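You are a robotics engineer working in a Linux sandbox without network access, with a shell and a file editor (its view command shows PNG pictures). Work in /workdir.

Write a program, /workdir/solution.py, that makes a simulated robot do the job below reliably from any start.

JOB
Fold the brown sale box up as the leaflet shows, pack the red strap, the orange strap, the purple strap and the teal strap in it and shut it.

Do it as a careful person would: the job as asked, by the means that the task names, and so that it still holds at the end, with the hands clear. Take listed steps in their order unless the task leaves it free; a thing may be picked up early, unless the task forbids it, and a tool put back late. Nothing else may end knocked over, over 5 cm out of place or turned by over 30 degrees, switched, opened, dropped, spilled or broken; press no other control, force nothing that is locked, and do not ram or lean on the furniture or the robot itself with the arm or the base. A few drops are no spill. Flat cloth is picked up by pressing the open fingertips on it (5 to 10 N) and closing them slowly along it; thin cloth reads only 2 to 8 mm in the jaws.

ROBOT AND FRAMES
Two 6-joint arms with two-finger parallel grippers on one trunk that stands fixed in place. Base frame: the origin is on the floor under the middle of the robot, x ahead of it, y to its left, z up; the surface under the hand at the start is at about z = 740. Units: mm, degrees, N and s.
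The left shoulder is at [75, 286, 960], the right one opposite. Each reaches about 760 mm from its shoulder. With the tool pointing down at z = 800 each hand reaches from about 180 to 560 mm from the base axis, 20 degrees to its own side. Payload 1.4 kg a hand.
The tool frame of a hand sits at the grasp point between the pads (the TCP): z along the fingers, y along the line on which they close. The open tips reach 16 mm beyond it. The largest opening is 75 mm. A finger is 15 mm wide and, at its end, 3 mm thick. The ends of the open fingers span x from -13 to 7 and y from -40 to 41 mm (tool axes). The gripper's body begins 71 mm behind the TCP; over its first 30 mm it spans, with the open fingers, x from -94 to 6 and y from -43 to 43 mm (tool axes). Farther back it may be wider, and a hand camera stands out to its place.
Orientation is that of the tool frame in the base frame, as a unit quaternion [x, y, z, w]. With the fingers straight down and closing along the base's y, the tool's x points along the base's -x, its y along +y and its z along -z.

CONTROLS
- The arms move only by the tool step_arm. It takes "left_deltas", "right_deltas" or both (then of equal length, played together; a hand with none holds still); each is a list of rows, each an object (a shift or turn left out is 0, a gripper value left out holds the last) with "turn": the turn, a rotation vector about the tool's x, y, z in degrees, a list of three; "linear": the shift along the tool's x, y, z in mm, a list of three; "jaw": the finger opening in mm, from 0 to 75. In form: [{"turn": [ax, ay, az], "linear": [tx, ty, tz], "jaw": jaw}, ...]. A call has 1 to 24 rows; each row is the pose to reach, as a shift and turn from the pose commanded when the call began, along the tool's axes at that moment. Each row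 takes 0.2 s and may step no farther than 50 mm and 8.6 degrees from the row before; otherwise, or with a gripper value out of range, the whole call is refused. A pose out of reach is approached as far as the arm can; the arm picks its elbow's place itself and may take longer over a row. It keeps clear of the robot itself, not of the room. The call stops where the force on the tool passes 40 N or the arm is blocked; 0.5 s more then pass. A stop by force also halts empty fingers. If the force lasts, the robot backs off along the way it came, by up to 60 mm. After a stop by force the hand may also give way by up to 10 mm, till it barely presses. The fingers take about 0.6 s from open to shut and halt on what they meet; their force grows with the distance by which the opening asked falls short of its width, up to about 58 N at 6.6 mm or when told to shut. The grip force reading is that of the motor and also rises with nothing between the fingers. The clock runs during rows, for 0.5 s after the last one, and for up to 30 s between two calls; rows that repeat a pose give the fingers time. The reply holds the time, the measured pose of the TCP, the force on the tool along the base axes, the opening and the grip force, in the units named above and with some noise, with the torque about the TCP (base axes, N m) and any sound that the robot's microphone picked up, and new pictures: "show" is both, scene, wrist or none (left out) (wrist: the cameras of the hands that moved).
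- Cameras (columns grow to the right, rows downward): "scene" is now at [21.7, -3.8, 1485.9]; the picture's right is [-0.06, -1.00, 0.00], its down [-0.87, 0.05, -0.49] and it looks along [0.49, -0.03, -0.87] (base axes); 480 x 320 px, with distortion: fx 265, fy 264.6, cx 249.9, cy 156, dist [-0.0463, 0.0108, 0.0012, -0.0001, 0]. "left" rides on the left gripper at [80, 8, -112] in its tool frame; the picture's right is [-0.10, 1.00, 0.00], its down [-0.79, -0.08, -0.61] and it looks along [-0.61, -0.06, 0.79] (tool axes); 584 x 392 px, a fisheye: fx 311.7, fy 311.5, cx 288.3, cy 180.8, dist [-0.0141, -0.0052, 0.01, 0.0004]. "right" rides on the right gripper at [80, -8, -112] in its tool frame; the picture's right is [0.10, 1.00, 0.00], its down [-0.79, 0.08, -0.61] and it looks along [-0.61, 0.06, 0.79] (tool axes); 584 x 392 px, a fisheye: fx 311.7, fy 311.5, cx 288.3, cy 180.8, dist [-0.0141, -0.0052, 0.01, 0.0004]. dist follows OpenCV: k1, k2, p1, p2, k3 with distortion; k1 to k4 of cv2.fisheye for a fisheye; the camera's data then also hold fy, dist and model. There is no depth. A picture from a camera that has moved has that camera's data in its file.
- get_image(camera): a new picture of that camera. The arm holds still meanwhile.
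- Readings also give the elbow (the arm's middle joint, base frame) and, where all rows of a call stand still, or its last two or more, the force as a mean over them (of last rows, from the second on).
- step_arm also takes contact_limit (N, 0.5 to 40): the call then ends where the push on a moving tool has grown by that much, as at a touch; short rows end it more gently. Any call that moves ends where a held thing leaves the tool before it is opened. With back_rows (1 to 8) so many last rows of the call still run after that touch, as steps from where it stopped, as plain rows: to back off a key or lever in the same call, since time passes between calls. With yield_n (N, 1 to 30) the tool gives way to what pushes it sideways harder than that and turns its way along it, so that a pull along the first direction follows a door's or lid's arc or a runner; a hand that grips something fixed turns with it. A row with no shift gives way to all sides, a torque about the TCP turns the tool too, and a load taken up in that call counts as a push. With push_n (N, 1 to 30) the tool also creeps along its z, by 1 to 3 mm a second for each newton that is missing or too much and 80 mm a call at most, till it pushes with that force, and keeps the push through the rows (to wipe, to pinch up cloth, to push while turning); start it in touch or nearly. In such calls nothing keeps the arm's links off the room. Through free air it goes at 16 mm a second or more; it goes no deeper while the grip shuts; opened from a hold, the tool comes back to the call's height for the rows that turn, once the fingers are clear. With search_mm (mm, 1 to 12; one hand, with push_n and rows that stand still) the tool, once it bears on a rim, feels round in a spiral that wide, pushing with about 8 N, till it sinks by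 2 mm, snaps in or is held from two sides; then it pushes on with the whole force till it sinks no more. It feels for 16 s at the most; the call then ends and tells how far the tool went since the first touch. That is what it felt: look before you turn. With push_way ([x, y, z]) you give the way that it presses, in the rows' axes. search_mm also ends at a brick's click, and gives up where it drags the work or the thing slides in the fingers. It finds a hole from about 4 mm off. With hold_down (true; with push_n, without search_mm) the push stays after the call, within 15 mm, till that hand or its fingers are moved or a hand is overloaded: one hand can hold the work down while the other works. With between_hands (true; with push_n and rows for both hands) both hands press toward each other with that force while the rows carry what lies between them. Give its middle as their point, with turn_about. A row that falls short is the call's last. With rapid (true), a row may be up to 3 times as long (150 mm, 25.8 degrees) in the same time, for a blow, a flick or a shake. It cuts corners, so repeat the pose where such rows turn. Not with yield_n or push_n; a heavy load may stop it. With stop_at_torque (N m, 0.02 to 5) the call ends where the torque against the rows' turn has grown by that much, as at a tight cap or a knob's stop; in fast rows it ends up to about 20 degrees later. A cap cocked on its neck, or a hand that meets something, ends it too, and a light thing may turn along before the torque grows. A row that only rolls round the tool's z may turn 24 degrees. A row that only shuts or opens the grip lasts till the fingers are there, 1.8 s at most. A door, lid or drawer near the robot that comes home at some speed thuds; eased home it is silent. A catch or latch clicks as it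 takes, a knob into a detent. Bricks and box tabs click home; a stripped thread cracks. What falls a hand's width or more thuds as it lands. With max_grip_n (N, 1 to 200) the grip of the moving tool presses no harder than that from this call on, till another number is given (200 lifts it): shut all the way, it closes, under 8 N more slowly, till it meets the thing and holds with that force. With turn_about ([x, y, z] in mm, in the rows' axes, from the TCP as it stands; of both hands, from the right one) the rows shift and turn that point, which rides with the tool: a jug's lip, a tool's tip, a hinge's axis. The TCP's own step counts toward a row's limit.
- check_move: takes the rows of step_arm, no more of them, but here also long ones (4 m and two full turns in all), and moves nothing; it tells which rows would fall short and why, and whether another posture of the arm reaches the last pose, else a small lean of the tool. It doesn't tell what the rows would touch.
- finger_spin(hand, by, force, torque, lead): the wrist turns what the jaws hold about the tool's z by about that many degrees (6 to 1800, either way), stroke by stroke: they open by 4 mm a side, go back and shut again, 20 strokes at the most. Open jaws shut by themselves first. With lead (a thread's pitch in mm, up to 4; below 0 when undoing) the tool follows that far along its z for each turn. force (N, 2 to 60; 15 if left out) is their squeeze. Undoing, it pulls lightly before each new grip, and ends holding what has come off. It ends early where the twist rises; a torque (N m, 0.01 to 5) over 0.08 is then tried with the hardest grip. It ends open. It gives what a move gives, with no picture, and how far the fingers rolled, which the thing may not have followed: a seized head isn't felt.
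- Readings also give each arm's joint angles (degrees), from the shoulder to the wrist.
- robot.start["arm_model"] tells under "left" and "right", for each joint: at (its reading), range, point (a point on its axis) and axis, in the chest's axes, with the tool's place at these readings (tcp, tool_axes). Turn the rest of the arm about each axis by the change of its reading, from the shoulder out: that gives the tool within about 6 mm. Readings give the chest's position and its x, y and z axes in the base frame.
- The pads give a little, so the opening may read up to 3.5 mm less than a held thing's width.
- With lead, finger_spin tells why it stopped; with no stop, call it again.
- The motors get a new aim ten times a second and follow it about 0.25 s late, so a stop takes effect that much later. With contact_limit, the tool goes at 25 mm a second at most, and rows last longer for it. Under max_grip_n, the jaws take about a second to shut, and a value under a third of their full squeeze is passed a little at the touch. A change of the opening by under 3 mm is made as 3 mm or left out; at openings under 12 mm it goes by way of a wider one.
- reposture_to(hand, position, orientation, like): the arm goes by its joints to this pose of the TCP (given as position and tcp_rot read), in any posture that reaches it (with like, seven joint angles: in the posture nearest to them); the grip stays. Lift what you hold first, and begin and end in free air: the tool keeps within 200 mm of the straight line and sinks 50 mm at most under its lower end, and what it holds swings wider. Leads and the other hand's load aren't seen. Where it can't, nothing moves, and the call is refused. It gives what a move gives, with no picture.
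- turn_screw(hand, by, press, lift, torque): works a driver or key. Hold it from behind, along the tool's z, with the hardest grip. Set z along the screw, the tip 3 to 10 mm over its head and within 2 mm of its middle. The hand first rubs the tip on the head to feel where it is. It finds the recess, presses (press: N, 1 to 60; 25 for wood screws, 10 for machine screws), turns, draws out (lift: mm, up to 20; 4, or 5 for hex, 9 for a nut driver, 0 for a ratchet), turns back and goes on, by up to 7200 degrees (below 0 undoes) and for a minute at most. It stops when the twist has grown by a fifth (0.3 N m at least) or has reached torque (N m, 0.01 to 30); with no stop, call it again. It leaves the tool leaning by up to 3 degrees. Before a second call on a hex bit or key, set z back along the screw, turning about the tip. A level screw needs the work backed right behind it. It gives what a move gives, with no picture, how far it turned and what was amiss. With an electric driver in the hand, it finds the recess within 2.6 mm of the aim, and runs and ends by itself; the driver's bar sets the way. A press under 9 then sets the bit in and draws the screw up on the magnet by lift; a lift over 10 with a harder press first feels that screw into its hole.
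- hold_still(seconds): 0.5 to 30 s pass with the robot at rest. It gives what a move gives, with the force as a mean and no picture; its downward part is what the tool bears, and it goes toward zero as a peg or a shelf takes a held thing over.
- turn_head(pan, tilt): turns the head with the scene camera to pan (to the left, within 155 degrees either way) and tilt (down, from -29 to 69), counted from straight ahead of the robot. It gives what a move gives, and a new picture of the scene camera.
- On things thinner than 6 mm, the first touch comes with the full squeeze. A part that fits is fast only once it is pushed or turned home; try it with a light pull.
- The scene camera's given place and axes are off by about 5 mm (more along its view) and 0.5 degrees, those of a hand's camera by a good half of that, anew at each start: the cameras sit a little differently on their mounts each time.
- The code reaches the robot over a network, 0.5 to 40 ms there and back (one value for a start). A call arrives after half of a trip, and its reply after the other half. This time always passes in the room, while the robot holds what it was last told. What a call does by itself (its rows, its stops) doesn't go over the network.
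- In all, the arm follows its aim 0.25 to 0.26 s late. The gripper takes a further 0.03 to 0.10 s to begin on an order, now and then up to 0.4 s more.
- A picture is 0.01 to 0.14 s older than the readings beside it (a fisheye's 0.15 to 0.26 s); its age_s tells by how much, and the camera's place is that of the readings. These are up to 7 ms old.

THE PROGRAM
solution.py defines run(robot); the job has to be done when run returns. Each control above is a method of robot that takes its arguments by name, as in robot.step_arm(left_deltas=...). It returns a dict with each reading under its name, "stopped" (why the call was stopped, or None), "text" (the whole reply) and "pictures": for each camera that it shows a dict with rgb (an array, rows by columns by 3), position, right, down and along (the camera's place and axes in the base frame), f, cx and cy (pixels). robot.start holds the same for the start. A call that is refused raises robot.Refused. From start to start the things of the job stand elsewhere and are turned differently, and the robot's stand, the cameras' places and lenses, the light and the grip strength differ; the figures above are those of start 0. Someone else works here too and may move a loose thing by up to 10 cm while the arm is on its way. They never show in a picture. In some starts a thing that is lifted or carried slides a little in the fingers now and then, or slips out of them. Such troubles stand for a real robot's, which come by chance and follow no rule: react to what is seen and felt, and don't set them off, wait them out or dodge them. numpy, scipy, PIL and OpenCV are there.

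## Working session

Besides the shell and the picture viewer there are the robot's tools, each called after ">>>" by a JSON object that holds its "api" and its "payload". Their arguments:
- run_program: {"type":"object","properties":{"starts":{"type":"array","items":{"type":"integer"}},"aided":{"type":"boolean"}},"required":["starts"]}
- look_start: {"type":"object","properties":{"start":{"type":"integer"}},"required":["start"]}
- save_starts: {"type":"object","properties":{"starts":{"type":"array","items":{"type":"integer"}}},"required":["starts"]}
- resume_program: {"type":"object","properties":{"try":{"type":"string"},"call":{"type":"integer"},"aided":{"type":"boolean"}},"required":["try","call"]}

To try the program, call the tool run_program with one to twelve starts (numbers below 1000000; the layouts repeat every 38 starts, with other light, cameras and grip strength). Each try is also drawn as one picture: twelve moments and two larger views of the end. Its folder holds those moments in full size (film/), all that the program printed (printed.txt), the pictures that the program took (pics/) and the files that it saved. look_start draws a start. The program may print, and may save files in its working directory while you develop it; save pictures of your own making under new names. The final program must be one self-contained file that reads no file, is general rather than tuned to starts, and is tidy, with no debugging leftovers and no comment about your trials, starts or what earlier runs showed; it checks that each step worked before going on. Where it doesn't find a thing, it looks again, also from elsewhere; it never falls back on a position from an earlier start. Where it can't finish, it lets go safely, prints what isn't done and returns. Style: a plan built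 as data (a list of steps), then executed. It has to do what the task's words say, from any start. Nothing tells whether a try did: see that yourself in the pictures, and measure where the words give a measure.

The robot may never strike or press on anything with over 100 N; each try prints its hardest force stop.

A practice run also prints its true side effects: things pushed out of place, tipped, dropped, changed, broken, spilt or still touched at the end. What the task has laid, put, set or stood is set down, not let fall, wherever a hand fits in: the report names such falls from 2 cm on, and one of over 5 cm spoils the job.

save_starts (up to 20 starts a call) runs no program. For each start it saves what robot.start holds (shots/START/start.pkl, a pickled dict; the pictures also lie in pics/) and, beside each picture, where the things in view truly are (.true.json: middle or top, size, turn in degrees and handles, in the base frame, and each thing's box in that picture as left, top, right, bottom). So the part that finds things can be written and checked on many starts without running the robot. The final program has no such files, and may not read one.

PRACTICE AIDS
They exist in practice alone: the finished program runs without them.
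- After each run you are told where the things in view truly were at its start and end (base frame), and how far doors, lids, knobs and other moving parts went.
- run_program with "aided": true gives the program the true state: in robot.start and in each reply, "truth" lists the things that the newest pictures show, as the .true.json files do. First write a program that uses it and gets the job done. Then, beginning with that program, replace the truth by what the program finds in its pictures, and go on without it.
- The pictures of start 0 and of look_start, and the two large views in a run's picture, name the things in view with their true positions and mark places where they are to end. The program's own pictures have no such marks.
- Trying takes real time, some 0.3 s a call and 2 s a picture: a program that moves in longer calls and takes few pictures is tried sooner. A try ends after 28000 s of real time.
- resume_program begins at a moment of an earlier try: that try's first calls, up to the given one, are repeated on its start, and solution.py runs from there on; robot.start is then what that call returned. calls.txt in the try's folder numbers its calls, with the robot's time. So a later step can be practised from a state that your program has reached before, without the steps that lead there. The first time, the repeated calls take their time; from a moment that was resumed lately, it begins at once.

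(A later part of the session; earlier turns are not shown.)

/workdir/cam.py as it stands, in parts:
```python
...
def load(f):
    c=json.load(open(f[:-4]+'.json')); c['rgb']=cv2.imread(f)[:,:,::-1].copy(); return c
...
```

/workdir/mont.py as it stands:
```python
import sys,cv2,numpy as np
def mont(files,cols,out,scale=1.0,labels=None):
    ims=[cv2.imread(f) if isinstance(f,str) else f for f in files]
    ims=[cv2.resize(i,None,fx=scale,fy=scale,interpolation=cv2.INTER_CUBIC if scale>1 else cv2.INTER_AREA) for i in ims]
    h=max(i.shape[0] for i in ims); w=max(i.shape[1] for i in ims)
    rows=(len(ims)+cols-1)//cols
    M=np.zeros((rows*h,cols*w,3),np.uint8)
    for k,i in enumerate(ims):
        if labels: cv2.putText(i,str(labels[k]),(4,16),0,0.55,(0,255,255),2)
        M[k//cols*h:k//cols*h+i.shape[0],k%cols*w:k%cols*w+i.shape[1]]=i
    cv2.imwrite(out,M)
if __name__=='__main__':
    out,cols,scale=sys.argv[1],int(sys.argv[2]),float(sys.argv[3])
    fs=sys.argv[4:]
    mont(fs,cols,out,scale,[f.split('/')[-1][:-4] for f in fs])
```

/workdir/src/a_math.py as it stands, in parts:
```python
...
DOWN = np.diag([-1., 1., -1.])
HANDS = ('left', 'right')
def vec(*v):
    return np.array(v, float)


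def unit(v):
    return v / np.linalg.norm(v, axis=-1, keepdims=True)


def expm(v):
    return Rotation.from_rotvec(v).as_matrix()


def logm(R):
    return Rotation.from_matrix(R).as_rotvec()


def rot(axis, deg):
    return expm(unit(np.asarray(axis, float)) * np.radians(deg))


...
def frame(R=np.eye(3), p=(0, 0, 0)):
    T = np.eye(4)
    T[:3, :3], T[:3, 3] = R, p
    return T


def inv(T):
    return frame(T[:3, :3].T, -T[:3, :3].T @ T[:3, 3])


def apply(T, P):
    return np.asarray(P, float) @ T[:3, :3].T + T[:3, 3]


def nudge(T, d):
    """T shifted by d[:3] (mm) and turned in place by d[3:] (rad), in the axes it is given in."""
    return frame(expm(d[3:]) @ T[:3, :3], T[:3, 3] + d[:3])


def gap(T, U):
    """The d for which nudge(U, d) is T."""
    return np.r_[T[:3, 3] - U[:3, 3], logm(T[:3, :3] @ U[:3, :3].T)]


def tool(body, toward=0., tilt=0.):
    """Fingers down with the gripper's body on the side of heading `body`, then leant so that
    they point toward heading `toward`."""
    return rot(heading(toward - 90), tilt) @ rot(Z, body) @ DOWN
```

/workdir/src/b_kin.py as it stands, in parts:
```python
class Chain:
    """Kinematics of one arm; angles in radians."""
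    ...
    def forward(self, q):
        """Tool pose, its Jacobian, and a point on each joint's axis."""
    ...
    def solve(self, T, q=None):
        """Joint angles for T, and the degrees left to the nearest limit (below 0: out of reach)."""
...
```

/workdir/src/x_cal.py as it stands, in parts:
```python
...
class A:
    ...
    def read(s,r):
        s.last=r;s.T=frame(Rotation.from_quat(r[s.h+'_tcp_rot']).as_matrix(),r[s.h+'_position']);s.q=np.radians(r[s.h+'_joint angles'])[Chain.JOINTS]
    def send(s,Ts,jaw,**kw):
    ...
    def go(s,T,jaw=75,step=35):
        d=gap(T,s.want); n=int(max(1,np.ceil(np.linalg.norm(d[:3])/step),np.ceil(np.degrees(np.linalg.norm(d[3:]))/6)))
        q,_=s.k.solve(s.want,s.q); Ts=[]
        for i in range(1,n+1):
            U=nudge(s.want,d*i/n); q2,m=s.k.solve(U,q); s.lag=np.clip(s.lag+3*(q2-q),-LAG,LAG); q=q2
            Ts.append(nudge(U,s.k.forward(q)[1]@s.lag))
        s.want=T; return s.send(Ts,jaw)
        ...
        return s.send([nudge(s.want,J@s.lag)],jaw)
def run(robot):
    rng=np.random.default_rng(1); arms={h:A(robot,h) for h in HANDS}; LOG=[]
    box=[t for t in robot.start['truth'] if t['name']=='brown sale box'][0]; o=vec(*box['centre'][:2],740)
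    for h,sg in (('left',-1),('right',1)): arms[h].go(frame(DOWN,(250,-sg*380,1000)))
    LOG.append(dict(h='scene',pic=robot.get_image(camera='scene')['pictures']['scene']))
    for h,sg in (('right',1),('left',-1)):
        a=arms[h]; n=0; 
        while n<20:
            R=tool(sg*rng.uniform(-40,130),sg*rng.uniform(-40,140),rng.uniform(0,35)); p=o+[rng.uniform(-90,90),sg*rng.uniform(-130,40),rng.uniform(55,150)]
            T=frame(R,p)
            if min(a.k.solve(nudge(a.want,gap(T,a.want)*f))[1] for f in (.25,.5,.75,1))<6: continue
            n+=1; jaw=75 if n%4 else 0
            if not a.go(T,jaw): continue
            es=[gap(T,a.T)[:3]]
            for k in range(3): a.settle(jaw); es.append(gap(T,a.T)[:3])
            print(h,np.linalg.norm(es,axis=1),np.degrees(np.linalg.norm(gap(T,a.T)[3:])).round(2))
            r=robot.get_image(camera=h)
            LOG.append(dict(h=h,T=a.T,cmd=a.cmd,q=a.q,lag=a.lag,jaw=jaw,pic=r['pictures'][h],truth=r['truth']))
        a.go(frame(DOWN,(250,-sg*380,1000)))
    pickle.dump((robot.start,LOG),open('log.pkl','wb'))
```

```bash
cd /workdir; cat > src/c_model.py <<'E'

# The blank, flat, in the box frame: origin on the table under the middle of the base, the lid
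# toward +y.  A panel is (parent, point on its crease, way from the crease to the panel, outline).
CARD = 2.8
SIDE, EAR, FRONT, TOP, INNER, BACK, LID, FLAP, WING = 81.5, 83.1, 86.7, 135.6, 142.3, 86.6, 135.6, 298.6, 77.2
SIDE_EDGE, INNER_EDGE, FLAP_EDGE, WING_EDGE = 131., 188.5, 339., 118.


def both_sides(half):
    return half + [(-x, y) for x, y in half[::-1]]


PANELS = {
    'base': (None, None, None, both_sides([(SIDE, -FRONT), (SIDE, BACK)])),
    'front': ('base', (0, -FRONT), -Y, both_sides([(82.5, -TOP), (82.5, -FRONT)])),
    'top': ('front', (0, -TOP), -Y, both_sides([(79, -INNER), (79, -TOP)])),
    'inner': ('top', (0, -INNER), -Y, both_sides([(76.5, -INNER_EDGE), (79, -INNER)])),
    'back': ('base', (0, BACK), Y, both_sides([(82.5, BACK), (82.5, LID)])),
    'lid': ('back', (0, LID), Y, both_sides([(WING, LID), (WING, FLAP)])),
    'flap': ('lid', (0, FLAP), Y, both_sides([(74, FLAP), (62, FLAP_EDGE)]))}
for mark, s in (('+', 1), ('-', -1)):
    for name, parent, crease, way, outline in (
            ('side', 'base', (SIDE, 0), s * X,
             [(SIDE, -EAR), (SIDE_EDGE, -EAR), (SIDE_EDGE, EAR), (SIDE, EAR)]),
            ('front ear', 'side' + mark, (0, -EAR), -Y,
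             [(84.5, -EAR), (84.5, -141), (120, -141), (129.5, -123), (129.5, -EAR)]),
            ('back ear', 'side' + mark, (0, EAR), Y,
             [(84.5, EAR), (84.5, 139), (119.5, 139), (129.5, 120), (129.5, EAR)]),
            ('wing', 'lid', (WING, 0), s * X,
             [(WING, 141), (88, 147), (97, 156), (109, 172), (WING_EDGE, 187), (WING_EDGE, 275), (WING, 289)])):
        PANELS[name + mark] = (parent, (s * crease[0], crease[1]), way, [(s * x, y) for x, y in outline])
NAMES = list(PANELS)


def placed(angles):
    """Where each panel of the flat blank gets to when its creases stand at these angles."""
    out = {}
    for name, (parent, crease, way, _) in PANELS.items():
        out[name] = np.eye(4)
        if parent:
            pivot, R = vec(*crease, CARD / 2), rot(np.cross(way, Z), angles.get(name, 0.))
            out[name] = out[parent] @ frame(R, pivot - R @ pivot)
    return out


def family(name):
    return [name] + [n for child in NAMES if PANELS[child][0] == name for n in family(child)]


def outline_marks(spacing=5.):
    """Points along all panel edges (flat blank), their outward normals, panel and edge numbers."""
    points, normals, owners, edges, walls = [], [], [], [], []
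    for k, name in enumerate(NAMES):
        corners = np.array([(*c, CARD / 2) for c in PANELS[name][3]])
        walls.append([])
        for i, (a, b) in enumerate(zip(corners, np.roll(corners, -1, 0))):
            out = unit(np.cross(b - a, Z))
            out *= np.sign(out @ (a - corners.mean(0)))
            walls[k].append((*out[:2], out @ a))
            count = int(np.linalg.norm(b - a) / spacing)
            for t in (np.arange(count) + .5) / max(count, 1):
                points.append(a + (b - a) * t), normals.append(out), owners.append(k), edges.append(i)
    return np.array(points), np.array(normals), np.array(owners), np.array(edges), [np.array(w) for w in walls]


MARKS, MARK_OUT, MARK_PANEL, MARK_EDGE, WALLS = outline_marks()


def first_hit(panels, eye, targets):
    """For rays from the eye through the targets: number of the nearest panel (-1: none) and how
    far along it is met (1: at the target)."""
    which, depth = np.full(len(targets), -1), np.full(len(targets), np.inf)
    for k, name in enumerate(NAMES):
        back = inv(panels[name])
        e, d = apply(back, eye), (targets - eye) @ back[:3, :3].T
        for level in (0, CARD / 2, CARD):
            t = (level - e[2]) / np.where(np.abs(d[:, 2]) < 1e-9, 1e-9, d[:, 2])
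            xy = e[:2] + t[:, None] * d[:, :2]
            hit = (t > 0) & (t < depth) & (xy @ WALLS[k][:, :2].T <= WALLS[k][:, 2]).all(1)
            which[hit], depth[hit] = k, t[hit]
    return which, depth

E
cat > src/d_view.py <<'E'

class Picture:
    """One camera picture with its lens."""

    def __init__(self, data):
        self.data, self.rgb = data, np.asarray(data['rgb'], np.float32)
        axes = np.array([data['right'], data['down'], data['along']], float).T
        self.pose = frame(expm(logm(axes)), data['position'])
        smooth = cv2.GaussianBlur(self.rgb, (0, 0), .7)
        self.light = smooth.mean(2)
        self.brown = (smooth[..., 0] - smooth[..., 2]) / (self.light + 10)

    def project(self, P):
        """Pixels of points given in the camera's own axes."""
        c, k = self.data, self.data['dist']
        x, y, z = np.moveaxis(P, -1, 0)
        if c['model'] == 'fisheye':
            r = np.hypot(x, y) + 1e-9
            t = np.arctan2(r, z)
            scale = t * np.polyval([k[3], k[2], k[1], k[0], 1], t * t) / r
            u, v = x * scale, y * scale
        else:
            a, b = x / np.maximum(z, 1), y / np.maximum(z, 1)
            r2 = np.minimum(a * a + b * b, 2.5)
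            scale = np.polyval([k[4], k[1], k[0], 1], r2)
            u = a * scale + 2 * k[2] * a * b + k[3] * (r2 + 2 * a * a)
            v = b * scale + k[2] * (r2 + 2 * b * b) + 2 * k[3] * a * b
        return np.stack([c['cx'] + c['f'] * u, c['cy'] + c['fy'] * v], -1)

    def sample(self, layer, uv, outside=np.nan):
        return map_coordinates(layer, [uv[..., 1], uv[..., 0]], order=1, cval=outside)

E
cat > tk.py <<'E'
exec(open('src/a_math.py').read()+open('src/b_kin.py').read()+open('src/c_model.py').read()+open('src/d_view.py').read())
import pickle
np.set_printoptions(precision=2,suppress=True,linewidth=160)
def rim(pic,cam,angles):
    panels=placed(angles); Ts=np.array([panels[n] for n in NAMES])[MARK_PANEL]
    P=np.einsum('nij,nj->ni',Ts[:,:3,:3],MARKS)+Ts[:,:3,3]; out=np.einsum('nij,nj->ni',Ts[:,:3,:3],MARK_OUT); up=Ts[:,:3,2]
    eye=cam[:3,3]; side=unit(np.cross(np.cross(up,out),P-eye)); side*=np.sign((side*out).sum(1))[:,None]
    P=P+up*(CARD/2*np.sign((side*up).sum(1)))[:,None]
    dist=np.linalg.norm(P-eye,axis=1)
    beyond,_=first_hit(panels,eye,P+side*(dist*.003)[:,None]); far,_=first_hit(panels,eye,P+side*(dist*.02)[:,None])
    keep=(beyond<0)&(far<0)
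    return P[keep],side[keep],np.flatnonzero(keep)
def find(pic,cam,P,side,reach):
    C=inv(cam); uv=pic.project(apply(C,P)); n=unit(pic.project(apply(C,P+side))-uv)
    ts=np.arange(-reach-4,reach+4.1,.5); S=uv[:,None]+n[:,None]*ts[:,None]
    b=pic.sample(pic.brown,S); l=pic.sample(pic.light,S)
    r=b[:,4:-12]-b[:,12:-4]; r[~(l[:,16:]>.5*l[:,:-16])|np.isnan(r)]=-1
    k=r.argmax(1); i=np.arange(len(k)); ok=(r[i,k]>.2)&(k>0)&(k<r.shape[1]-1)
    k=np.clip(k,1,r.shape[1]-2)
    # half level crossing
    seg=b[i[:,None],k[:,None]+np.arange(17)]; hi=seg[:,:3].mean(1); lo=seg[:,-3:].mean(1)
    fr=np.clip((seg[:,2:-2]-lo[:,None])/(hi-lo+1e-9)[:,None],0,1).sum(1)
    t=ts[k+2]+.5*(fr-.5); ok&=np.isfinite(t)&(hi-lo>.2)
    return uv+n*t[:,None],n,ok
def fit(pic,cam,angles,reaches=(36,24,14,8,5,3,3)):
    cam0=cam.copy(); W=np.diag(1/vec(15,15,15,.06,.06,.06)**2)
    for reach in reaches:
        P,side,idx=rim(pic,cam,angles); Q,n,ok=find(pic,cam,P,side,reach)
        P,Q,n,idx,side=P[ok],Q[ok],n[ok],idx[ok],side[ok]
        if len(P)<15: return None
        f=lambda c:((pic.project(apply(inv(c),P))-Q)*n).sum(1)
        for it in range(4):
            e=f(cam); J=np.array([(f(nudge(cam,np.eye(6)[j]*h))-e)/h for j,h in enumerate([.1]*3+[1e-3]*3)]).T
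            w=1/(1+(e/max(.7,reach/(2+it)))**2)/max(1,reach/4)**2
            H=J.T@(J*w[:,None])+W; cam=nudge(cam,-np.linalg.solve(H,J.T@(w*e)+W@gap(cam,cam0)))
    e=f(cam); px=((pic.project(apply(inv(cam),P+side))-pic.project(apply(inv(cam),P)))*n).sum(1)
    return cam,H,e,idx,px
def draw(pic,cam,angles,s=1):
    im=cv2.resize(pic.rgb[:,:,::-1].astype(np.uint8),None,fx=s,fy=s,interpolation=cv2.INTER_CUBIC)
    P,side,idx=rim(pic,cam,angles)
    for u in pic.project(apply(inv(cam),P)):
        if abs(u).max()<2000: cv2.circle(im,tuple(np.round((u+.5)*s-.5).astype(int)),1,(0,255,0),-1)
    return im
E
cat > t4.py <<'E'
from tk import *
from mont import mont
import collections
res=collections.defaultdict(list); ALL={}
for run in ('020_start4','020_start13'):
    st,L=pickle.load(open(f'runs/{run}/log.pkl','rb')); b=[t for t in st['truth'] if t['name']=='brown sale box'][0]
    B=frame(rot(Z,b['yaw']),(*b['centre'][:2],740)); ims=[]
    for e in L:
        pic=Picture(e['pic']); cam0=inv(B)@pic.pose; r=fit(pic,cam0,{})
        if r is None: print('none'); continue
        cam,H,err,idx,px=r; e['cam']=cam; e['H']=H; e['n']=(abs(err)<1).sum(); e['med']=np.median(abs(err)); e['cam0']=cam0; e['B']=B
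        if e['h']!='scene':
            M=inv(e['T'])@pic.pose; d=gap(B@cam@inv(M),e['T'])
            print(e['h'],len(err),'%.2f'%e['med'],d[:3],np.degrees(d[3:]),np.sqrt(np.diag(np.linalg.inv(H)))[:3])
            if e['med']<.5:
                for i,x,p in zip(idx,err,px):
                    if abs(x)<4: res[(NAMES[MARK_PANEL[i]],MARK_EDGE[i])].append(-x/p)
        else: d=gap(cam,cam0); print('scene',len(err),d[:3],np.degrees(d[3:]))
        ims.append(draw(pic,cam,{}))
    ALL[run]=(st,L)
    if run.endswith('t4'): mont(ims[1::4],3,'v/a.png',.8)
pickle.dump(ALL,open('v/cal.pkl','wb'))
print({k:(len(v),round(float(np.median(v)),1)) for k,v in sorted(res.items()) if len(v)>10})
E
time python3 t4.py | awk 'NR<43 || NR>82'
```

```text
scene 292 [-19.58   6.3  -10.33] [-0.04 -1.   -0.29]
right 164 0.19 [0.23 1.54 0.01] [-1.57 -2.25  2.26] [1.26 0.41 0.58]
right 168 0.25 [1.   1.07 2.15] [-1.37 -2.72  1.66] [0.85 0.8  0.85]
right 178 0.14 [-2.02  0.42 -0.6 ] [-1.58 -2.47  2.04] [0.71 0.4  0.45]
right 164 0.23 [-1.67  4.38  0.02] [-2.06 -1.89  1.63] [1.43 3.01 2.03]
right 189 0.16 [4.56 2.36 3.41] [-1.38 -2.62  1.76] [0.97 0.54 0.58]
right 126 0.14 [-1.74  1.22  2.01] [-1.9  -2.1   1.73] [1.91 1.35 0.64]
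right 189 0.13 [-4.32  6.19 -1.5 ] [-2.04 -2.62  1.58] [0.88 1.6  1.24]
right 157 0.12 [-2.91  2.07  2.77] [-1.95 -2.4   1.52] [1.03 1.05 0.65]
right 154 0.18 [-1.44  4.44 -0.03] [-1.57 -2.14  2.24] [1.31 1.51 1.76]
right 119 0.17 [-2.56  1.86 -2.56] [-1.95 -2.31  1.84] [1.14 1.88 0.93]
right 119 0.16 [-1.6   2.68 -3.29] [-1.7  -2.04  2.1 ] [1.07 1.58 0.96]
right 147 0.23 [-2.89  2.57 -0.51] [-2.24 -1.88  1.38] [0.8  0.88 1.62]
right 175 0.19 [-0.48  3.18  2.33] [-1.48 -2.95  1.76] [1.08 0.86 0.95]
right 170 0.19 [ 2.29 -0.73 -2.42] [-1.01 -2.95  2.01] [0.72 0.63 0.24]
right 100 0.16 [1.97 4.84 4.75] [-1.82 -1.61  1.63] [1.18 0.65 0.87]
right 157 0.15 [0.59 4.97 2.32] [-1.51 -2.59  1.88] [1.23 0.46 1.28]
right 149 0.22 [-1.32  6.34 -1.31] [-2.01 -1.72  1.84] [1.08 0.93 0.57]
right 181 0.25 [2.21 2.43 0.95] [-1.62 -3.01  1.53] [0.62 0.37 0.31]
right 175 0.21 [3.75 6.83 5.12] [-1.37 -2.28  2.12] [1.32 0.59 0.63]
right 131 0.18 [-0.65  3.02  1.66] [-1.33 -2.37  2.26] [1.12 0.85 0.48]
left 127 0.34 [2.28 6.69 1.55] [ 0.93  0.53 -2.27] [1.13 0.65 0.49]
left 183 0.24 [-0.83  6.62 -1.89] [ 1.77  1.83 -2.22] [0.71 0.51 0.57]
left 149 0.24 [ 4.07  7.64 -1.29] [ 0.52  1.27 -2.43] [1.55 1.78 0.75]
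left 141 0.19 [-0.91  9.12  0.25] [ 1.    1.3  -2.09] [1.1  0.33 0.35]
left 144 0.44 [-5.08  5.7   2.76] [ 1.32  0.22 -2.09] [1.19 0.84 0.53]
left 154 0.30 [-1.12  5.74  1.07] [ 0.73  1.09 -2.65] [2.01 0.66 1.16]
left 165 0.32 [ 0.83  5.6  -1.21] [ 1.22  2.46 -2.24] [1.47 1.18 0.38]
left 148 0.17 [ 0.23 11.17 -0.09] [ 1.23  0.87 -2.51] [1.22 1.08 0.65]
left 148 0.42 [1.5  7.09 2.  ] [-0.16  0.78 -2.27] [0.73 0.55 0.36]
left 135 0.26 [ 0.18  5.96 -0.75] [ 0.5   1.52 -2.51] [1.18 0.46 0.61]
left 85 0.17 [ 4.45  6.72 -5.9 ] [ 3.38  2.04 -2.33] [2.56 1.26 0.47]
left 179 0.42 [ 2.67 12.9   1.14] [ 0.39  2.18 -2.8 ] [1.18 1.32 0.34]
left 169 0.26 [-0.19  8.86 -4.45] [ 2.55  2.04 -2.26] [0.85 0.77 0.38]
left 129 0.17 [ 3.68 15.09 -2.95] [ 1.38  0.74 -2.16] [0.97 0.97 0.37]
left 165 0.43 [1.74 3.36 0.13] [ 0.23  1.8  -2.18] [1.25 0.54 0.27]
left 168 0.18 [-1.12  4.47 -3.67] [ 2.21  2.39 -1.89] [1.21 0.97 0.58]
left 106 0.21 [ 1.24  5.82 -0.13] [ 1.08  2.23 -2.33] [1.25 0.94 0.71]
left 184 0.25 [-2.45  5.84 -0.68] [ 1.54  1.58 -2.22] [1.12 0.72 0.48]
left 106 0.19 [ 3.69 14.18 -2.76] [ 0.83  1.08 -1.98] [0.7  1.53 0.85]
left 157 0.24 [1.26 1.41 1.35] [ 1.43  2.45 -1.83] [0.96 0.87 0.41]
scene 294 [-16.91  -1.13 -12.77] [-0.61 -0.91 -0.11]
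{('back', np.int64(1)): (32, 0.5), ('back ear+', np.int64(1)): (363, 0.5), ('back ear+', np.int64(2)): (241, -0.1), ('back ear+', np.int64(3)): (422, -0.4), ('back ear-', np.int64(1)): (205, 0.5), ('back ear-', np.int64(2)): (129, -0.1), ('back ear-', np.int64(3)): (229, -0.4), ('flap', np.int64(0)): (300, -1.0), ('flap', np.int64(1)): (756, 0.0), ('flap', np.int64(2)): (209, -1.1), ('front', np.int64(3)): (58, -0.4), ('front ear+', np.int64(1)): (342, 0.4), ('front ear+', np.int64(2)): (211, -0.3), ('front ear+', np.int64(3)): (416, -0.2), ('front ear-', np.int64(1)): (182, 0.2), ('front ear-', np.int64(2)): (116, -0.4), ('front ear-', np.int64(3)): (224, -0.2), ('inner', np.int64(0)): (381, 0.0), ('inner', np.int64(2)): (219, -0.0), ('inner', np.int64(3)): (800, 0.1), ('lid', np.int64(0)): (120, 0.4), ('lid', np.int64(1)): (67, -0.1), ('lid', np.int64(2)): (42, 1.1), ('side+', np.int64(1)): (2071, 0.0), ('side-', np.int64(1)): (1232, 0.0), ('top', np.int64(0)): (32, -0.0), ('top', np.int64(2)): (16, -0.0), ('wing+', np.int64(0)): (36, 1.0), ('wing+', np.int64(1)): (71, 1.2), ('wing+', np.int64(2)): (199, 1.1), ('wing+', np.int64(3)): (157, 0.2), ('wing+', np.int64(4)): (736, -0.0), ('wing+', np.int64(5)): (322, 0.9), ('wing-', np.int64(0)): (24, 0.3), ('wing-', np.int64(1)): (40, 1.2), ('wing-', np.int64(2)): (127, 1.2), ('wing-', np.int64(3)): (94, 0.3), ('wing-', np.int64(4)): (471, 0.0), ('wing-', np.int64(5)): (215, 0.7)}
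real	0m7.789s
user	0m7.499s
sys	0m0.340s
```

View /workdir/v/a.png

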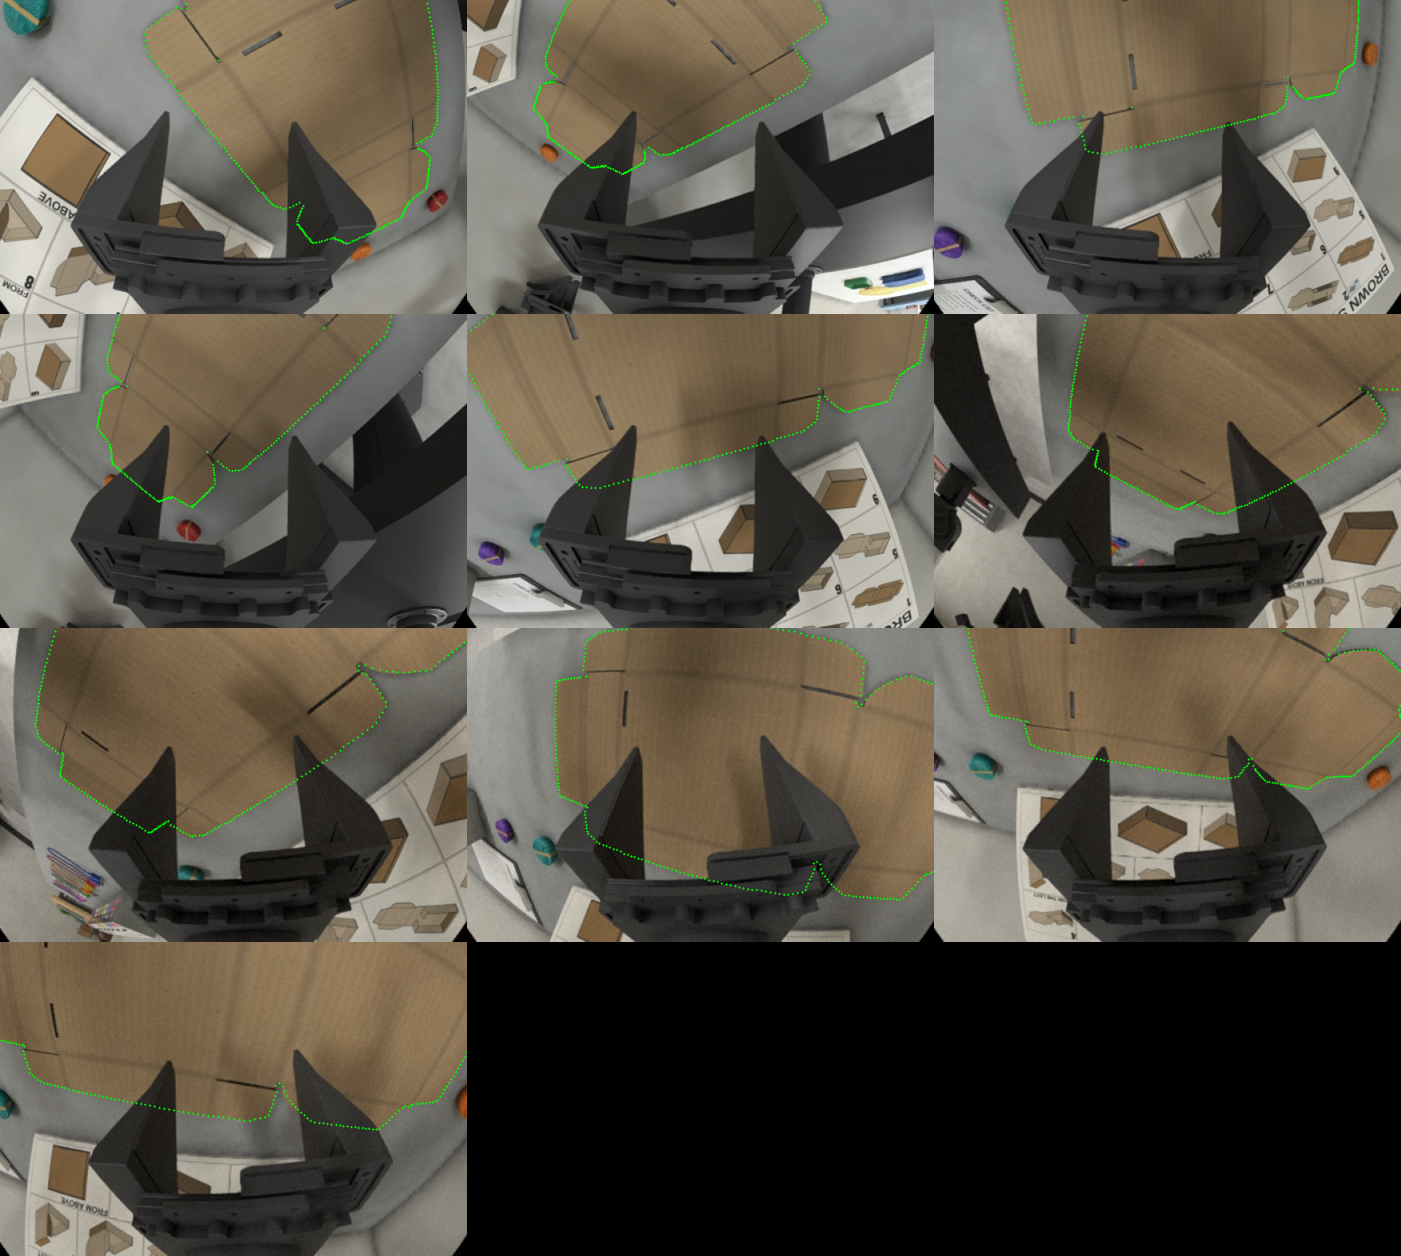

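```bash
cd /workdir; python3 - <<'E'
import re
s=open('src/c_model.py').read()
s=s.replace("[(74, FLAP), (62, FLAP_EDGE)]","[(73, FLAP), (61, FLAP_EDGE)]").replace("[(WING, 141), (88, 147), (97, 156), (109, 172), (WING_EDGE, 187), (WING_EDGE, 275), (WING, 289)]","[(WING, 140), (88.5, 146), (98, 155), (109.8, 171.5), (WING_EDGE, 187), (WING_EDGE, 276), (WING, 289.8)]")
s=s.replace("(84.5, -141), (120, -141), (129.5, -123), (129.5, -EAR)","(84.5, -141.3), (119.5, -141.3), (129.3, -123), (129.3, -EAR)").replace("(84.5, 139), (119.5, 139), (129.5, 120), (129.5, EAR)","(84.5, 139.5), (119.2, 139.5), (129.2, 120), (129.2, EAR)")
open('src/c_model.py','w').write(s)
E
python3 t4.py | tail -1 | cut -c1-1500; cat > t5.py <<'E'
from tk import *
from scipy.optimize import least_squares
ALL=pickle.load(open('v/cal.pkl','rb'))
for run,(st,L) in ALL.items():
  for h in HANDS:
    K=Chain(st,h); E=[e for e in L if e['h']==h and 'cam' in e and e['med']<.5]
    for e in E:
        T,J,P=K.forward(e['q']); e['J']=J; e['M']=inv(e['T'])@Picture(e['pic']).pose
        ax=J[3:].T; masses=[((P[1]+P[2])/2,1,1.3),((P[2]+P[3])/2,2,1.),(P[4],4,.4),(T[:3,3]-110*T[:3,2],5,.6)]
        e['tau']=np.array([sum(ax[j]@np.cross((c-P[j])/1000,-Z*9.8*m) for c,k,m in masses if k>=j) for j in range(6)])
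        C=np.linalg.inv(e['H'])*.3; e['C']=C
    for name,use in (('off',(1,0,0)),('off+flex',(1,1,0)),('off+lash',(1,0,1)),('all',(1,1,1))):
        def errs(x):
            out=[]
            for e in E:
                dq=np.radians(x[:6]+use[1]*x[6:12]*e['tau']+use[2]*x[12:18]*np.tanh(e['lag']/np.radians(.2)))
                T=nudge(e['T'],gap(K.forward(e['q']+dq)[0],K.forward(e['q'])[0]))
                B=nudge(e['B'],np.r_[x[24:26],x[27],0,0,np.radians(x[26])])
                M=nudge(e['M'],np.r_[x[18:21],np.radians(x[21:24])])
                out.append(gap(e['cam']@inv(M),inv(B)@T))
            return np.array(out)
        pri=np.r_[[2]*6,.3,.3,.3,1,1,1,[.3]*6,3,3,3,.4,.4,.4,.4,.4,.3,.2]
        f=lambda x:np.r_[(errs(x)/[1,1,1,.004,.004,.004]).ravel(),x/pri]
        x=least_squares(f,np.zeros(28),loss='soft_l1').x; r=errs(x)
        print(run,h,name,'res',r.std(0)*[1,1,1,57,57,57],'off',x[:6]); 
        if name=='all': print('   flex',x[6:12],'lash',x[12:18],'mount',x[18:24],'box',x[24:])
E
time python3 t5.py
```

```text
{('back', np.int64(1)): (27, 1.0), ('back ear+', np.int64(1)): (315, 0.3), ('back ear+', np.int64(2)): (241, -0.1), ('back ear+', np.int64(3)): (422, -0.2), ('back ear-', np.int64(1)): (175, 0.3), ('back ear-', np.int64(2)): (129, -0.1), ('back ear-', np.int64(3)): (230, -0.2), ('flap', np.int64(0)): (301, -0.4), ('flap', np.int64(1)): (756, 0.0), ('flap', np.int64(2)): (212, -0.4), ('front', np.int64(3)): (58, -0.2), ('front ear+', np.int64(1)): (345, 0.3), ('front ear+', np.int64(2)): (213, -0.1), ('front ear+', np.int64(3)): (415, -0.1), ('front ear-', np.int64(1)): (184, 0.2), ('front ear-', np.int64(2)): (117, -0.2), ('front ear-', np.int64(3)): (224, -0.1), ('inner', np.int64(0)): (380, 0.0), ('inner', np.int64(2)): (222, -0.1), ('inner',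 np.int64(3)): (803, 0.1), ('lid', np.int64(0)): (110, 0.3), ('lid', np.int64(1)): (67, -0.1), ('lid', np.int64(2)): (38, 0.9), ('side+', np.int64(1)): (2071, -0.0), ('side-', np.int64(1)): (1233, -0.0), ('top', np.int64(0)): (30, -0.1), ('top', np.int64(2)): (14, -0.0), ('wing+', np.int64(0)): (29, -0.1), ('wing+', np.int64(1)): (84, 0.3), ('wing+', np.int64(2)): (226, 0.4), ('wing+', np.int64(3)): (159, -0.1), ('wing+', np.int64(4)): (732, -0.0), ('wing+', np.int64(5)): (325, 0.5), ('wing-', np.int64(0)): (12, -0.8), ('wing-', np.int64(1)): (41, 0.4), ('wing-', np.int64(2)): (137, 0.3), ('wing-', np.int64(3)): (94, -0.1), ('wing-', np.int64(4)): (467, -0.0), ('wing-', np.int64(5)): (214, 0.4)}
020_start4 left off res [1.47 2.13 1.35 0.26 0.38 0.17] off [-0.87  1.05 -1.06  2.15 -0.53 -2.41]
020_start4 left off+flex res [1.56 2.05 1.29 0.22 0.32 0.15] off [-0.88  1.14 -1.13  2.17 -0.57 -2.32]
020_start4 left off+lash res [1.43 1.65 1.31 0.24 0.36 0.14] off [-0.93  1.06 -1.03  2.07 -0.54 -2.36]
020_start4 left all res [1.47 1.58 1.2  0.22 0.33 0.14] off [-0.94  1.33 -1.27  2.02 -0.55 -2.33]
   flex [ 0.   -0.04  0.01  1.13  0.99 -0.49] lash [-0.19 -0.08 -0.05 -0.06  0.01  0.02] mount [ 1.86 -2.1  -2.39 -0.24  0.1   0.14] box [-0.44  0.29  0.77 -0.  ]
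020_start4 right off res [1.12 1.75 1.6  0.21 0.23 0.21] off [ 1.32  0.07  0.18 -1.21  2.29 -1.94]
020_start4 right off+flex res [1.01 1.76 1.6  0.19 0.22 0.19] off [ 1.31  0.2   0.08 -1.29  2.24 -1.94]
020_start4 right off+lash res [1.07 1.69 1.59 0.21 0.23 0.19] off [ 1.31  0.05  0.16 -1.17  2.28 -1.9 ]
020_start4 right all res [0.94 1.62 1.62 0.19 0.22 0.17] off [ 1.33  0.17 -0.04 -1.29  2.25 -1.87]
   flex [ 0.   -0.02  0.06  0.54 -0.35 -1.37] lash [-0.12  0.01  0.04 -0.03 -0.04 -0.  ] mount [ 2.94  1.01 -1.21  0.01 -0.04 -0.11] box [ 0.12 -0.01  0.94  0.01]
020_start13 left off res [1.37 1.53 1.83 0.3  0.36 0.24] off [-0.56  0.93 -1.04  2.58  1.42  0.05]
020_start13 left off+flex res [1.5  1.45 1.67 0.24 0.32 0.22] off [-0.49  1.78 -2.12  2.7   1.37  0.05]
020_start13 left off+lash res [1.35 1.33 1.65 0.25 0.36 0.18] off [-0.5   1.13 -1.39  2.84  1.46 -0.08]
020_start13 left all res [1.34 1.31 1.37 0.23 0.29 0.17] off [-0.49  1.88 -2.66  2.77  1.39 -0.1 ]
   flex [-0.   -0.09  0.27  0.84  1.92 -0.31] lash [-0.17 -0.05 -0.13  0.04 -0.02  0.04] mount [ 6.82  1.81 -5.9   0.05  0.25 -0.04] box [-0.49  0.77  0.65 -0.01]
020_start13 right off res [1.37 2.28 1.59 0.31 0.35 0.33] off [-0.18 -0.79  2.02 -2.59 -0.85  1.52]
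020_start13 right off+flex res [1.36 2.18 1.56 0.33 0.33 0.3 ] off [-0.19 -1.24  2.05 -2.56 -0.82  1.52]
020_start13 right off+lash res [1.3  2.18 1.59 0.31 0.34 0.33] off [-0.19 -0.78  2.02 -2.56 -0.82  1.51]
020_start13 right all res [1.28 2.08 1.56 0.32 0.33 0.28] off [-0.2  -1.18  2.08 -2.59 -0.8   1.54]
   flex [ 0.    0.06 -0.    0.49 -0.18 -2.1 ] lash [-0.17  0.08  0.04 -0.06 -0.09  0.05] mount [-0.89  4.35 -5.2  -0.25 -0.05 -0.05] box [0.27 0.05 0.44 0.01]
real	0m34.782s
user	0m34.805s
sys	0m0.076s
```

```bash
cd /workdir; cat > t6.py <<'E'
from tk import *
from mont import mont
ALL=pickle.load(open('v/cal.pkl','rb')); ims=[]
for run,(st,L) in ALL.items():
  for h in HANDS:
    for jaw in (75,0):
        E=[e for e in L if e['h']==h and e['jaw']==jaw]
        im=np.percentile([e['pic']['rgb'] for e in E],85,axis=0).astype(np.uint8)[:,:,::-1]
        im=cv2.resize(im,None,fx=2,fy=2,interpolation=cv2.INTER_CUBIC)
        e=E[0]; pic=Picture(e['pic']); M=inv(pic.pose)@e['T']
        for s in (1,-1):
            for P,c in (((7,s*jaw/2,16),(0,0,255)),((-13,s*jaw/2,16),(255,0,0)),((0,s*jaw/2,0),(0,255,0)),((0,s*jaw/2,16),(0,255,255))):
                u=pic.project(apply(M,P)); cv2.circle(im,tuple(np.round((u+.5)*2-.5).astype(int)),2,c,-1)
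        ims.append(im[220:520,260:900].copy())
mont(ims,2,'v/a.png',1)
E
python3 t6.py
```

```text
(no output)
```

View /workdir/v/a.png

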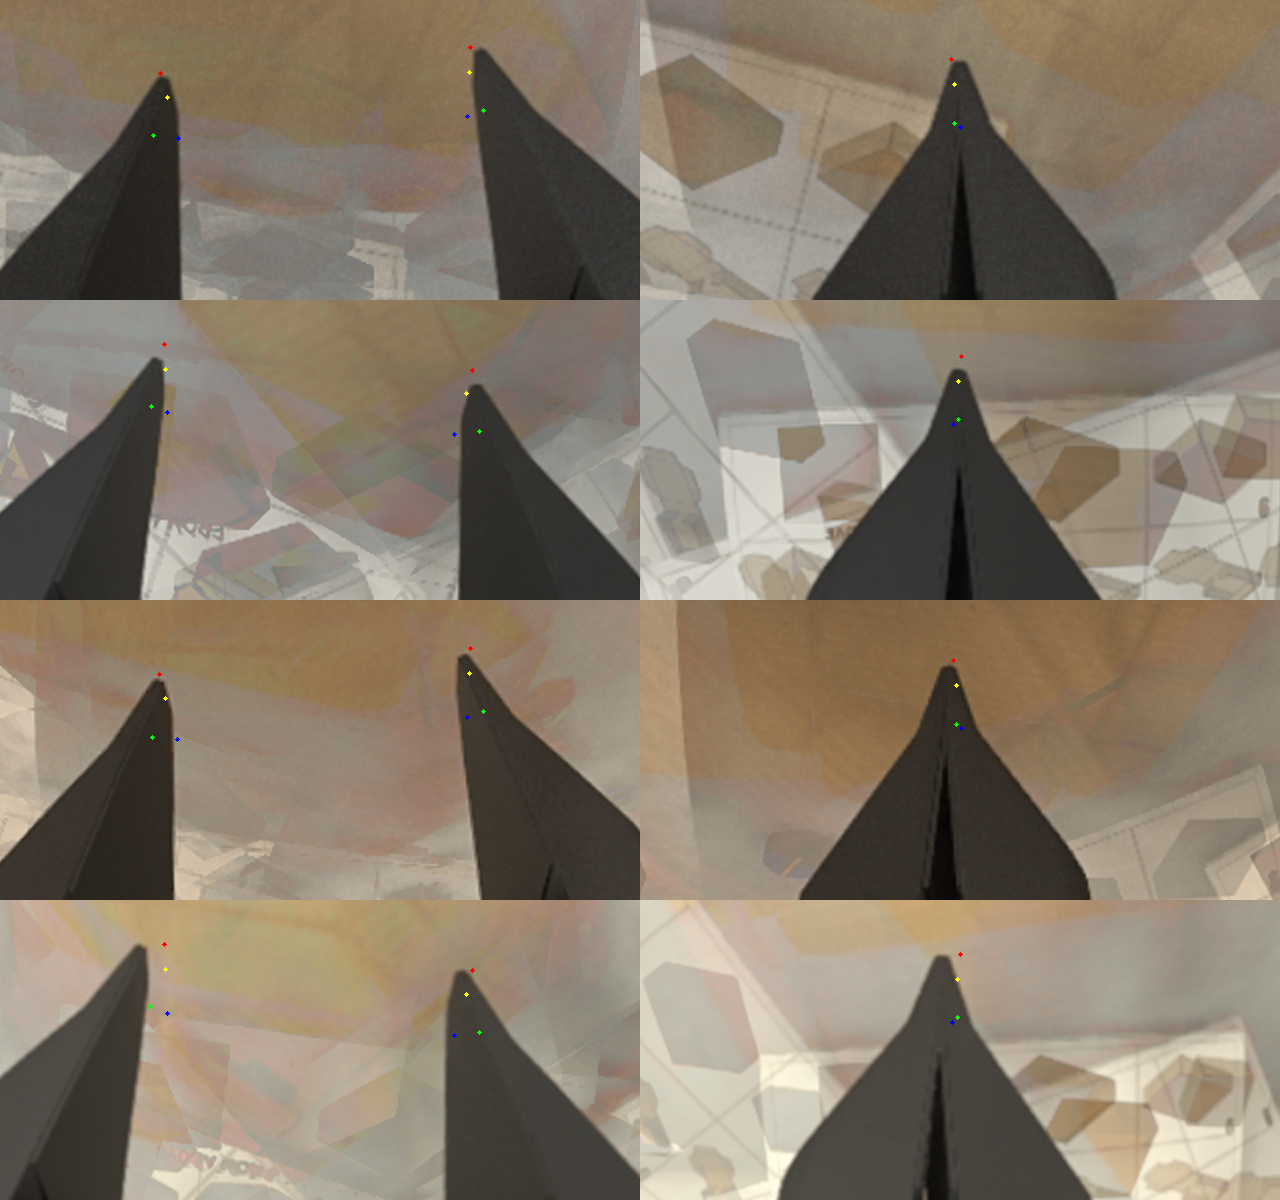

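```bash
cd /workdir; python3 - <<'E'
s=open('src/x_cal.py').read(); s=s[:s.index('def run')]
s+='''
def run(robot):
    arms={h:A(robot,h) for h in HANDS}; LOG=[]; l,r=arms['left'],arms['right']
    l.go(frame(DOWN,(300,300,950)))
    r.go(frame(tool(90,90,45),(330,-120,900)))
    for az,jaw in ((0,0),(-90,75),(-90,0)):
        l.go(frame(tool(az),(330,40,860)),jaw)
        if az==0:
            for k in range(4):
                print(gap(l.want,l.T)[:3], np.degrees(np.linalg.solve(l.k.forward(l.q)[1],gap(l.cmd,l.T)))); l.read(robot.hold_still(seconds=1))
        x=robot.get_image(camera='right'); l.read(x); r.read(x); LOG.append((x['pictures']['right'],l.T,r.T))
    l.go(frame(DOWN,(300,300,950)))
    rng=np.random.default_rng(0)
    for n in range(10):
        r.go(frame(tool(rng.uniform(0,90),45,rng.uniform(0,20)),(350+rng.uniform(-40,40),-120+rng.uniform(-40,40),830+rng.uniform(-30,30))))
        es=[gap(r.want,r.T)[:3]]
        for k in range(3):
            r.send([nudge(r.cmd,gap(r.want,r.T))],75); es.append(gap(r.want,r.T)[:3])
        print(np.linalg.norm(es,axis=1))
    pickle.dump(LOG,open('log.pkl','wb'))
'''
open('src/x_fin.py','w').write(s)
E
cat src/a_math.py src/b_kin.py src/x_fin.py > solution.py
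```

```text
(no output)
```

>>> {"api": "run_program", "payload": {"starts": [4], "aided": true}}

```text
start 4: the program crashed; ended at 14 s after 8 calls; force stops 0; side effects: none; picture: runs/021_start4/film.png
truly, at the start (base frame, mm): brown sale box middle [377.0, -51.0, 741.0], turned -4.0 degrees; red strap middle [252.0, 300.0, 750.0], turned 112.0 degrees; brown sale box inside top [377.0, -49.0, 743.0], turned -4.0 degrees; orange strap middle [444.0, 344.0, 750.0], turned 3.0 degrees; purple strap middle [552.0, -445.0, 750.0], turned -88.0 degrees; teal strap middle [548.0, -303.0, 750.0], turned -80.0 degrees; brown sale box wall top middle [368.0, -190.0, 741.0], turned to -0.0 degrees (shut 90.0, open 0.0); brown sale box inner wall middle [366.0, -217.0, 741.0], turned to 0.0 degrees (shut 90.0, open 0.0); brown sale box front wall middle [370.0, -162.0, 741.0], turned to -0.0 degrees (shut 90.0, open 0.0); brown sale box left lid wing middle [296.0, 175.0, 741.0], turned to 0.0 degrees (shut 90.0, open 0.0); brown sale box left back ear middle [279.0, 66.0, 741.0], turned to 0.0 degrees (shut 90.0, open 0.0); brown sale box left front ear middle [264.0, -156.0, 741.0], turned to -0.0 degrees (shut 90.0, open 0.0); brown sale box lid middle [391.0, 166.0, 741.0], turned to 0.0 degrees (shut 90.0, open 0.0); brown sale box back wall middle [384.0, 60.0, 741.0], turned to -0.0 degrees (shut 90.0, open 0.0); brown sale box right front ear middle [475.0, -170.0, 741.0], turned to -0.0 degrees (shut 90.0, open 0.0); brown sale box left side middle [271.0, -44.0, 741.0], turned to 0.0 degrees (shut 90.0, open 0.0)
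truly, at the end (base frame, mm): brown sale box middle [377.0, -51.0, 741.0], turned -4.0 degrees; red strap middle [252.0, 300.0, 750.0], turned 112.0 degrees; brown sale box inside top [377.0, -49.0, 743.0], turned -4.0 degrees; orange strap middle [444.0, 344.0, 750.0], turned 3.0 degrees; purple strap middle [552.0, -445.0, 750.0], turned -88.0 degrees; teal strap middle [548.0, -303.0, 750.0], turned -80.0 degrees; brown sale box back wall middle [384.0, 60.0, 741.0], turned to -0.0 degrees (shut 90.0, open 0.0); brown sale box left back ear middle [279.0, 66.0, 741.0], turned to 0.0 degrees (shut 90.0, open 0.0); brown sale box left side middle [271.0, -44.0, 741.0], turned to 0.0 degrees (shut 90.0, open 0.0); brown sale box front wall middle [370.0, -162.0, 741.0], turned to -0.0 degrees (shut 90.0, open 0.0); brown sale box left front ear middle [264.0, -156.0, 741.0], turned to -0.0 degrees (shut 90.0, open 0.0); brown sale box left lid wing middle [296.0, 175.0, 741.0], turned to 0.0 degrees (shut 90.0, open 0.0); brown sale box lid middle [391.0, 166.0, 741.0], turned to 0.0 degrees (shut 90.0, open 0.0); brown sale box wall top middle [368.0, -190.0, 741.0], turned to -0.0 degrees (shut 90.0, open 0.0); brown sale box inner wall middle [366.0, -217.0, 741.0], turned to 0.0 degrees (shut 90.0, open 0.0); brown sale box right back ear middle [490.0, 52.0, 741.0], turned to 0.0 degrees (shut 90.0, open 0.0)
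truly, parts that move: brown sale box wall top turns from 90 (shut) to 0 (open) degrees: -0 at the start, -0 to -0 on the way, -0 at the end; brown sale box inner wall turns from 90 (shut) to 0 (open) degrees: 0 at the start, 0 to 0 on the way, 0 at the end; brown sale box front wall turns from 90 (shut) to 0 (open) degrees: -0 at the start, -0 to -0 on the way, -0 at the end; brown sale box left lid wing turns from 90 (shut) to 0 (open) degrees: 0 at the start, 0 to 0 on the way, 0 at the end; brown sale box left back ear turns from 90 (shut) to 0 (open) degrees: 0 at the start, 0 to 0 on the way, 0 at the end; brown sale box left front ear turns from 90 (shut) to 0 (open) degrees: -0 at the start, -0 to -0 on the way, -0 at the end; brown sale box lid turns from 90 (shut) to 0 (open) degrees: 0 at the start, 0 to 0 on the way, 0 at the end; brown sale box back wall turns from 90 (shut) to 0 (open) degrees: -0 at the start, -0 to -0 on the way, -0 at the end
[ 2.9 -2.9  1.3] [ 0.33  1.16 -1.51  0.73  0.7   0.7 ]
[ 1.5 -1.7  1.8] [ 0.23  0.82 -1.05  0.64  0.38  0.14]
[ 1.5 -1.6  1.8] [ 0.22  0.81 -1.03  0.63  0.38  0.13]
[ 1.4 -1.5  1.8] [ 0.22  0.78 -0.98  0.61  0.38  0.13]
Traceback (most recent call last):
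  File "solution.py", line 148, in run
    x=robot.get_image(camera='right'); l.read(x); r.read(x); LOG.append((x['pictures']['right'],l.T,r.T))
                                       ~~~~~~^^^
  File "solution.py", line 116, in read
    s.last=r;s.T=frame(Rotation.from_quat(r[s.h+'_tcp_rot']).as_matrix(),r[s.h+'_position']);s.q=np.radians(r[s.h+'_joint angles'])[Chain.JOINTS]
                                          ~^^^^^^^^^^^^^^^^
KeyError: 'left_tcp_rot'
```

```bash
cd /workdir; cat > t7.py <<'E'
from tk import *
from mont import mont
import glob
L=pickle.load(open(sorted(glob.glob('runs/*'))[-1]+'/log.pkl','rb')); ims=[]
for (p,Tl,Tr),pl in zip(L,('xz','yz','yz')):
    pic=Picture(p); s=2.5; a,b=np.meshgrid(np.arange(-110,110,1/s),np.arange(-150,40,1/s))
    P=np.stack([a,0*a,b],-1) if pl=='xz' else np.stack([0*a,a,b],-1)
    uv=pic.project(apply(inv(pic.pose)@Tl,P)).astype(np.float32)
    im=cv2.remap(np.clip(pic.rgb[:,:,::-1]*1.6,0,255).astype(np.uint8),uv[...,0],uv[...,1],cv2.INTER_CUBIC)
    for x in range(-100,101,20):
        for z in range(-144,41,20): cv2.circle(im,(int((x+110)*s),int((z+150)*s)),2 if x and z!=16 else 3,(0,255,255) if x and z!=16 else (0,0,255),-1)
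    ims.append(im)
mont(ims,3,'v/a.png',1)
E
python3 t7.py
```

```text
Traceback (most recent call last):
  File "/workdir/t7.py", line 4, in <module>
    L=pickle.load(open(sorted(glob.glob('runs/*'))[-1]+'/log.pkl','rb')); ims=[]
                  ~~~~^^^^^^^^^^^^^^^^^^^^^^^^^^^^^^^^^^^^^^^^^^^^^^^^^
FileNotFoundError: [Errno 2] No such file or directory: 'runs/021_start4/log.pkl'
```

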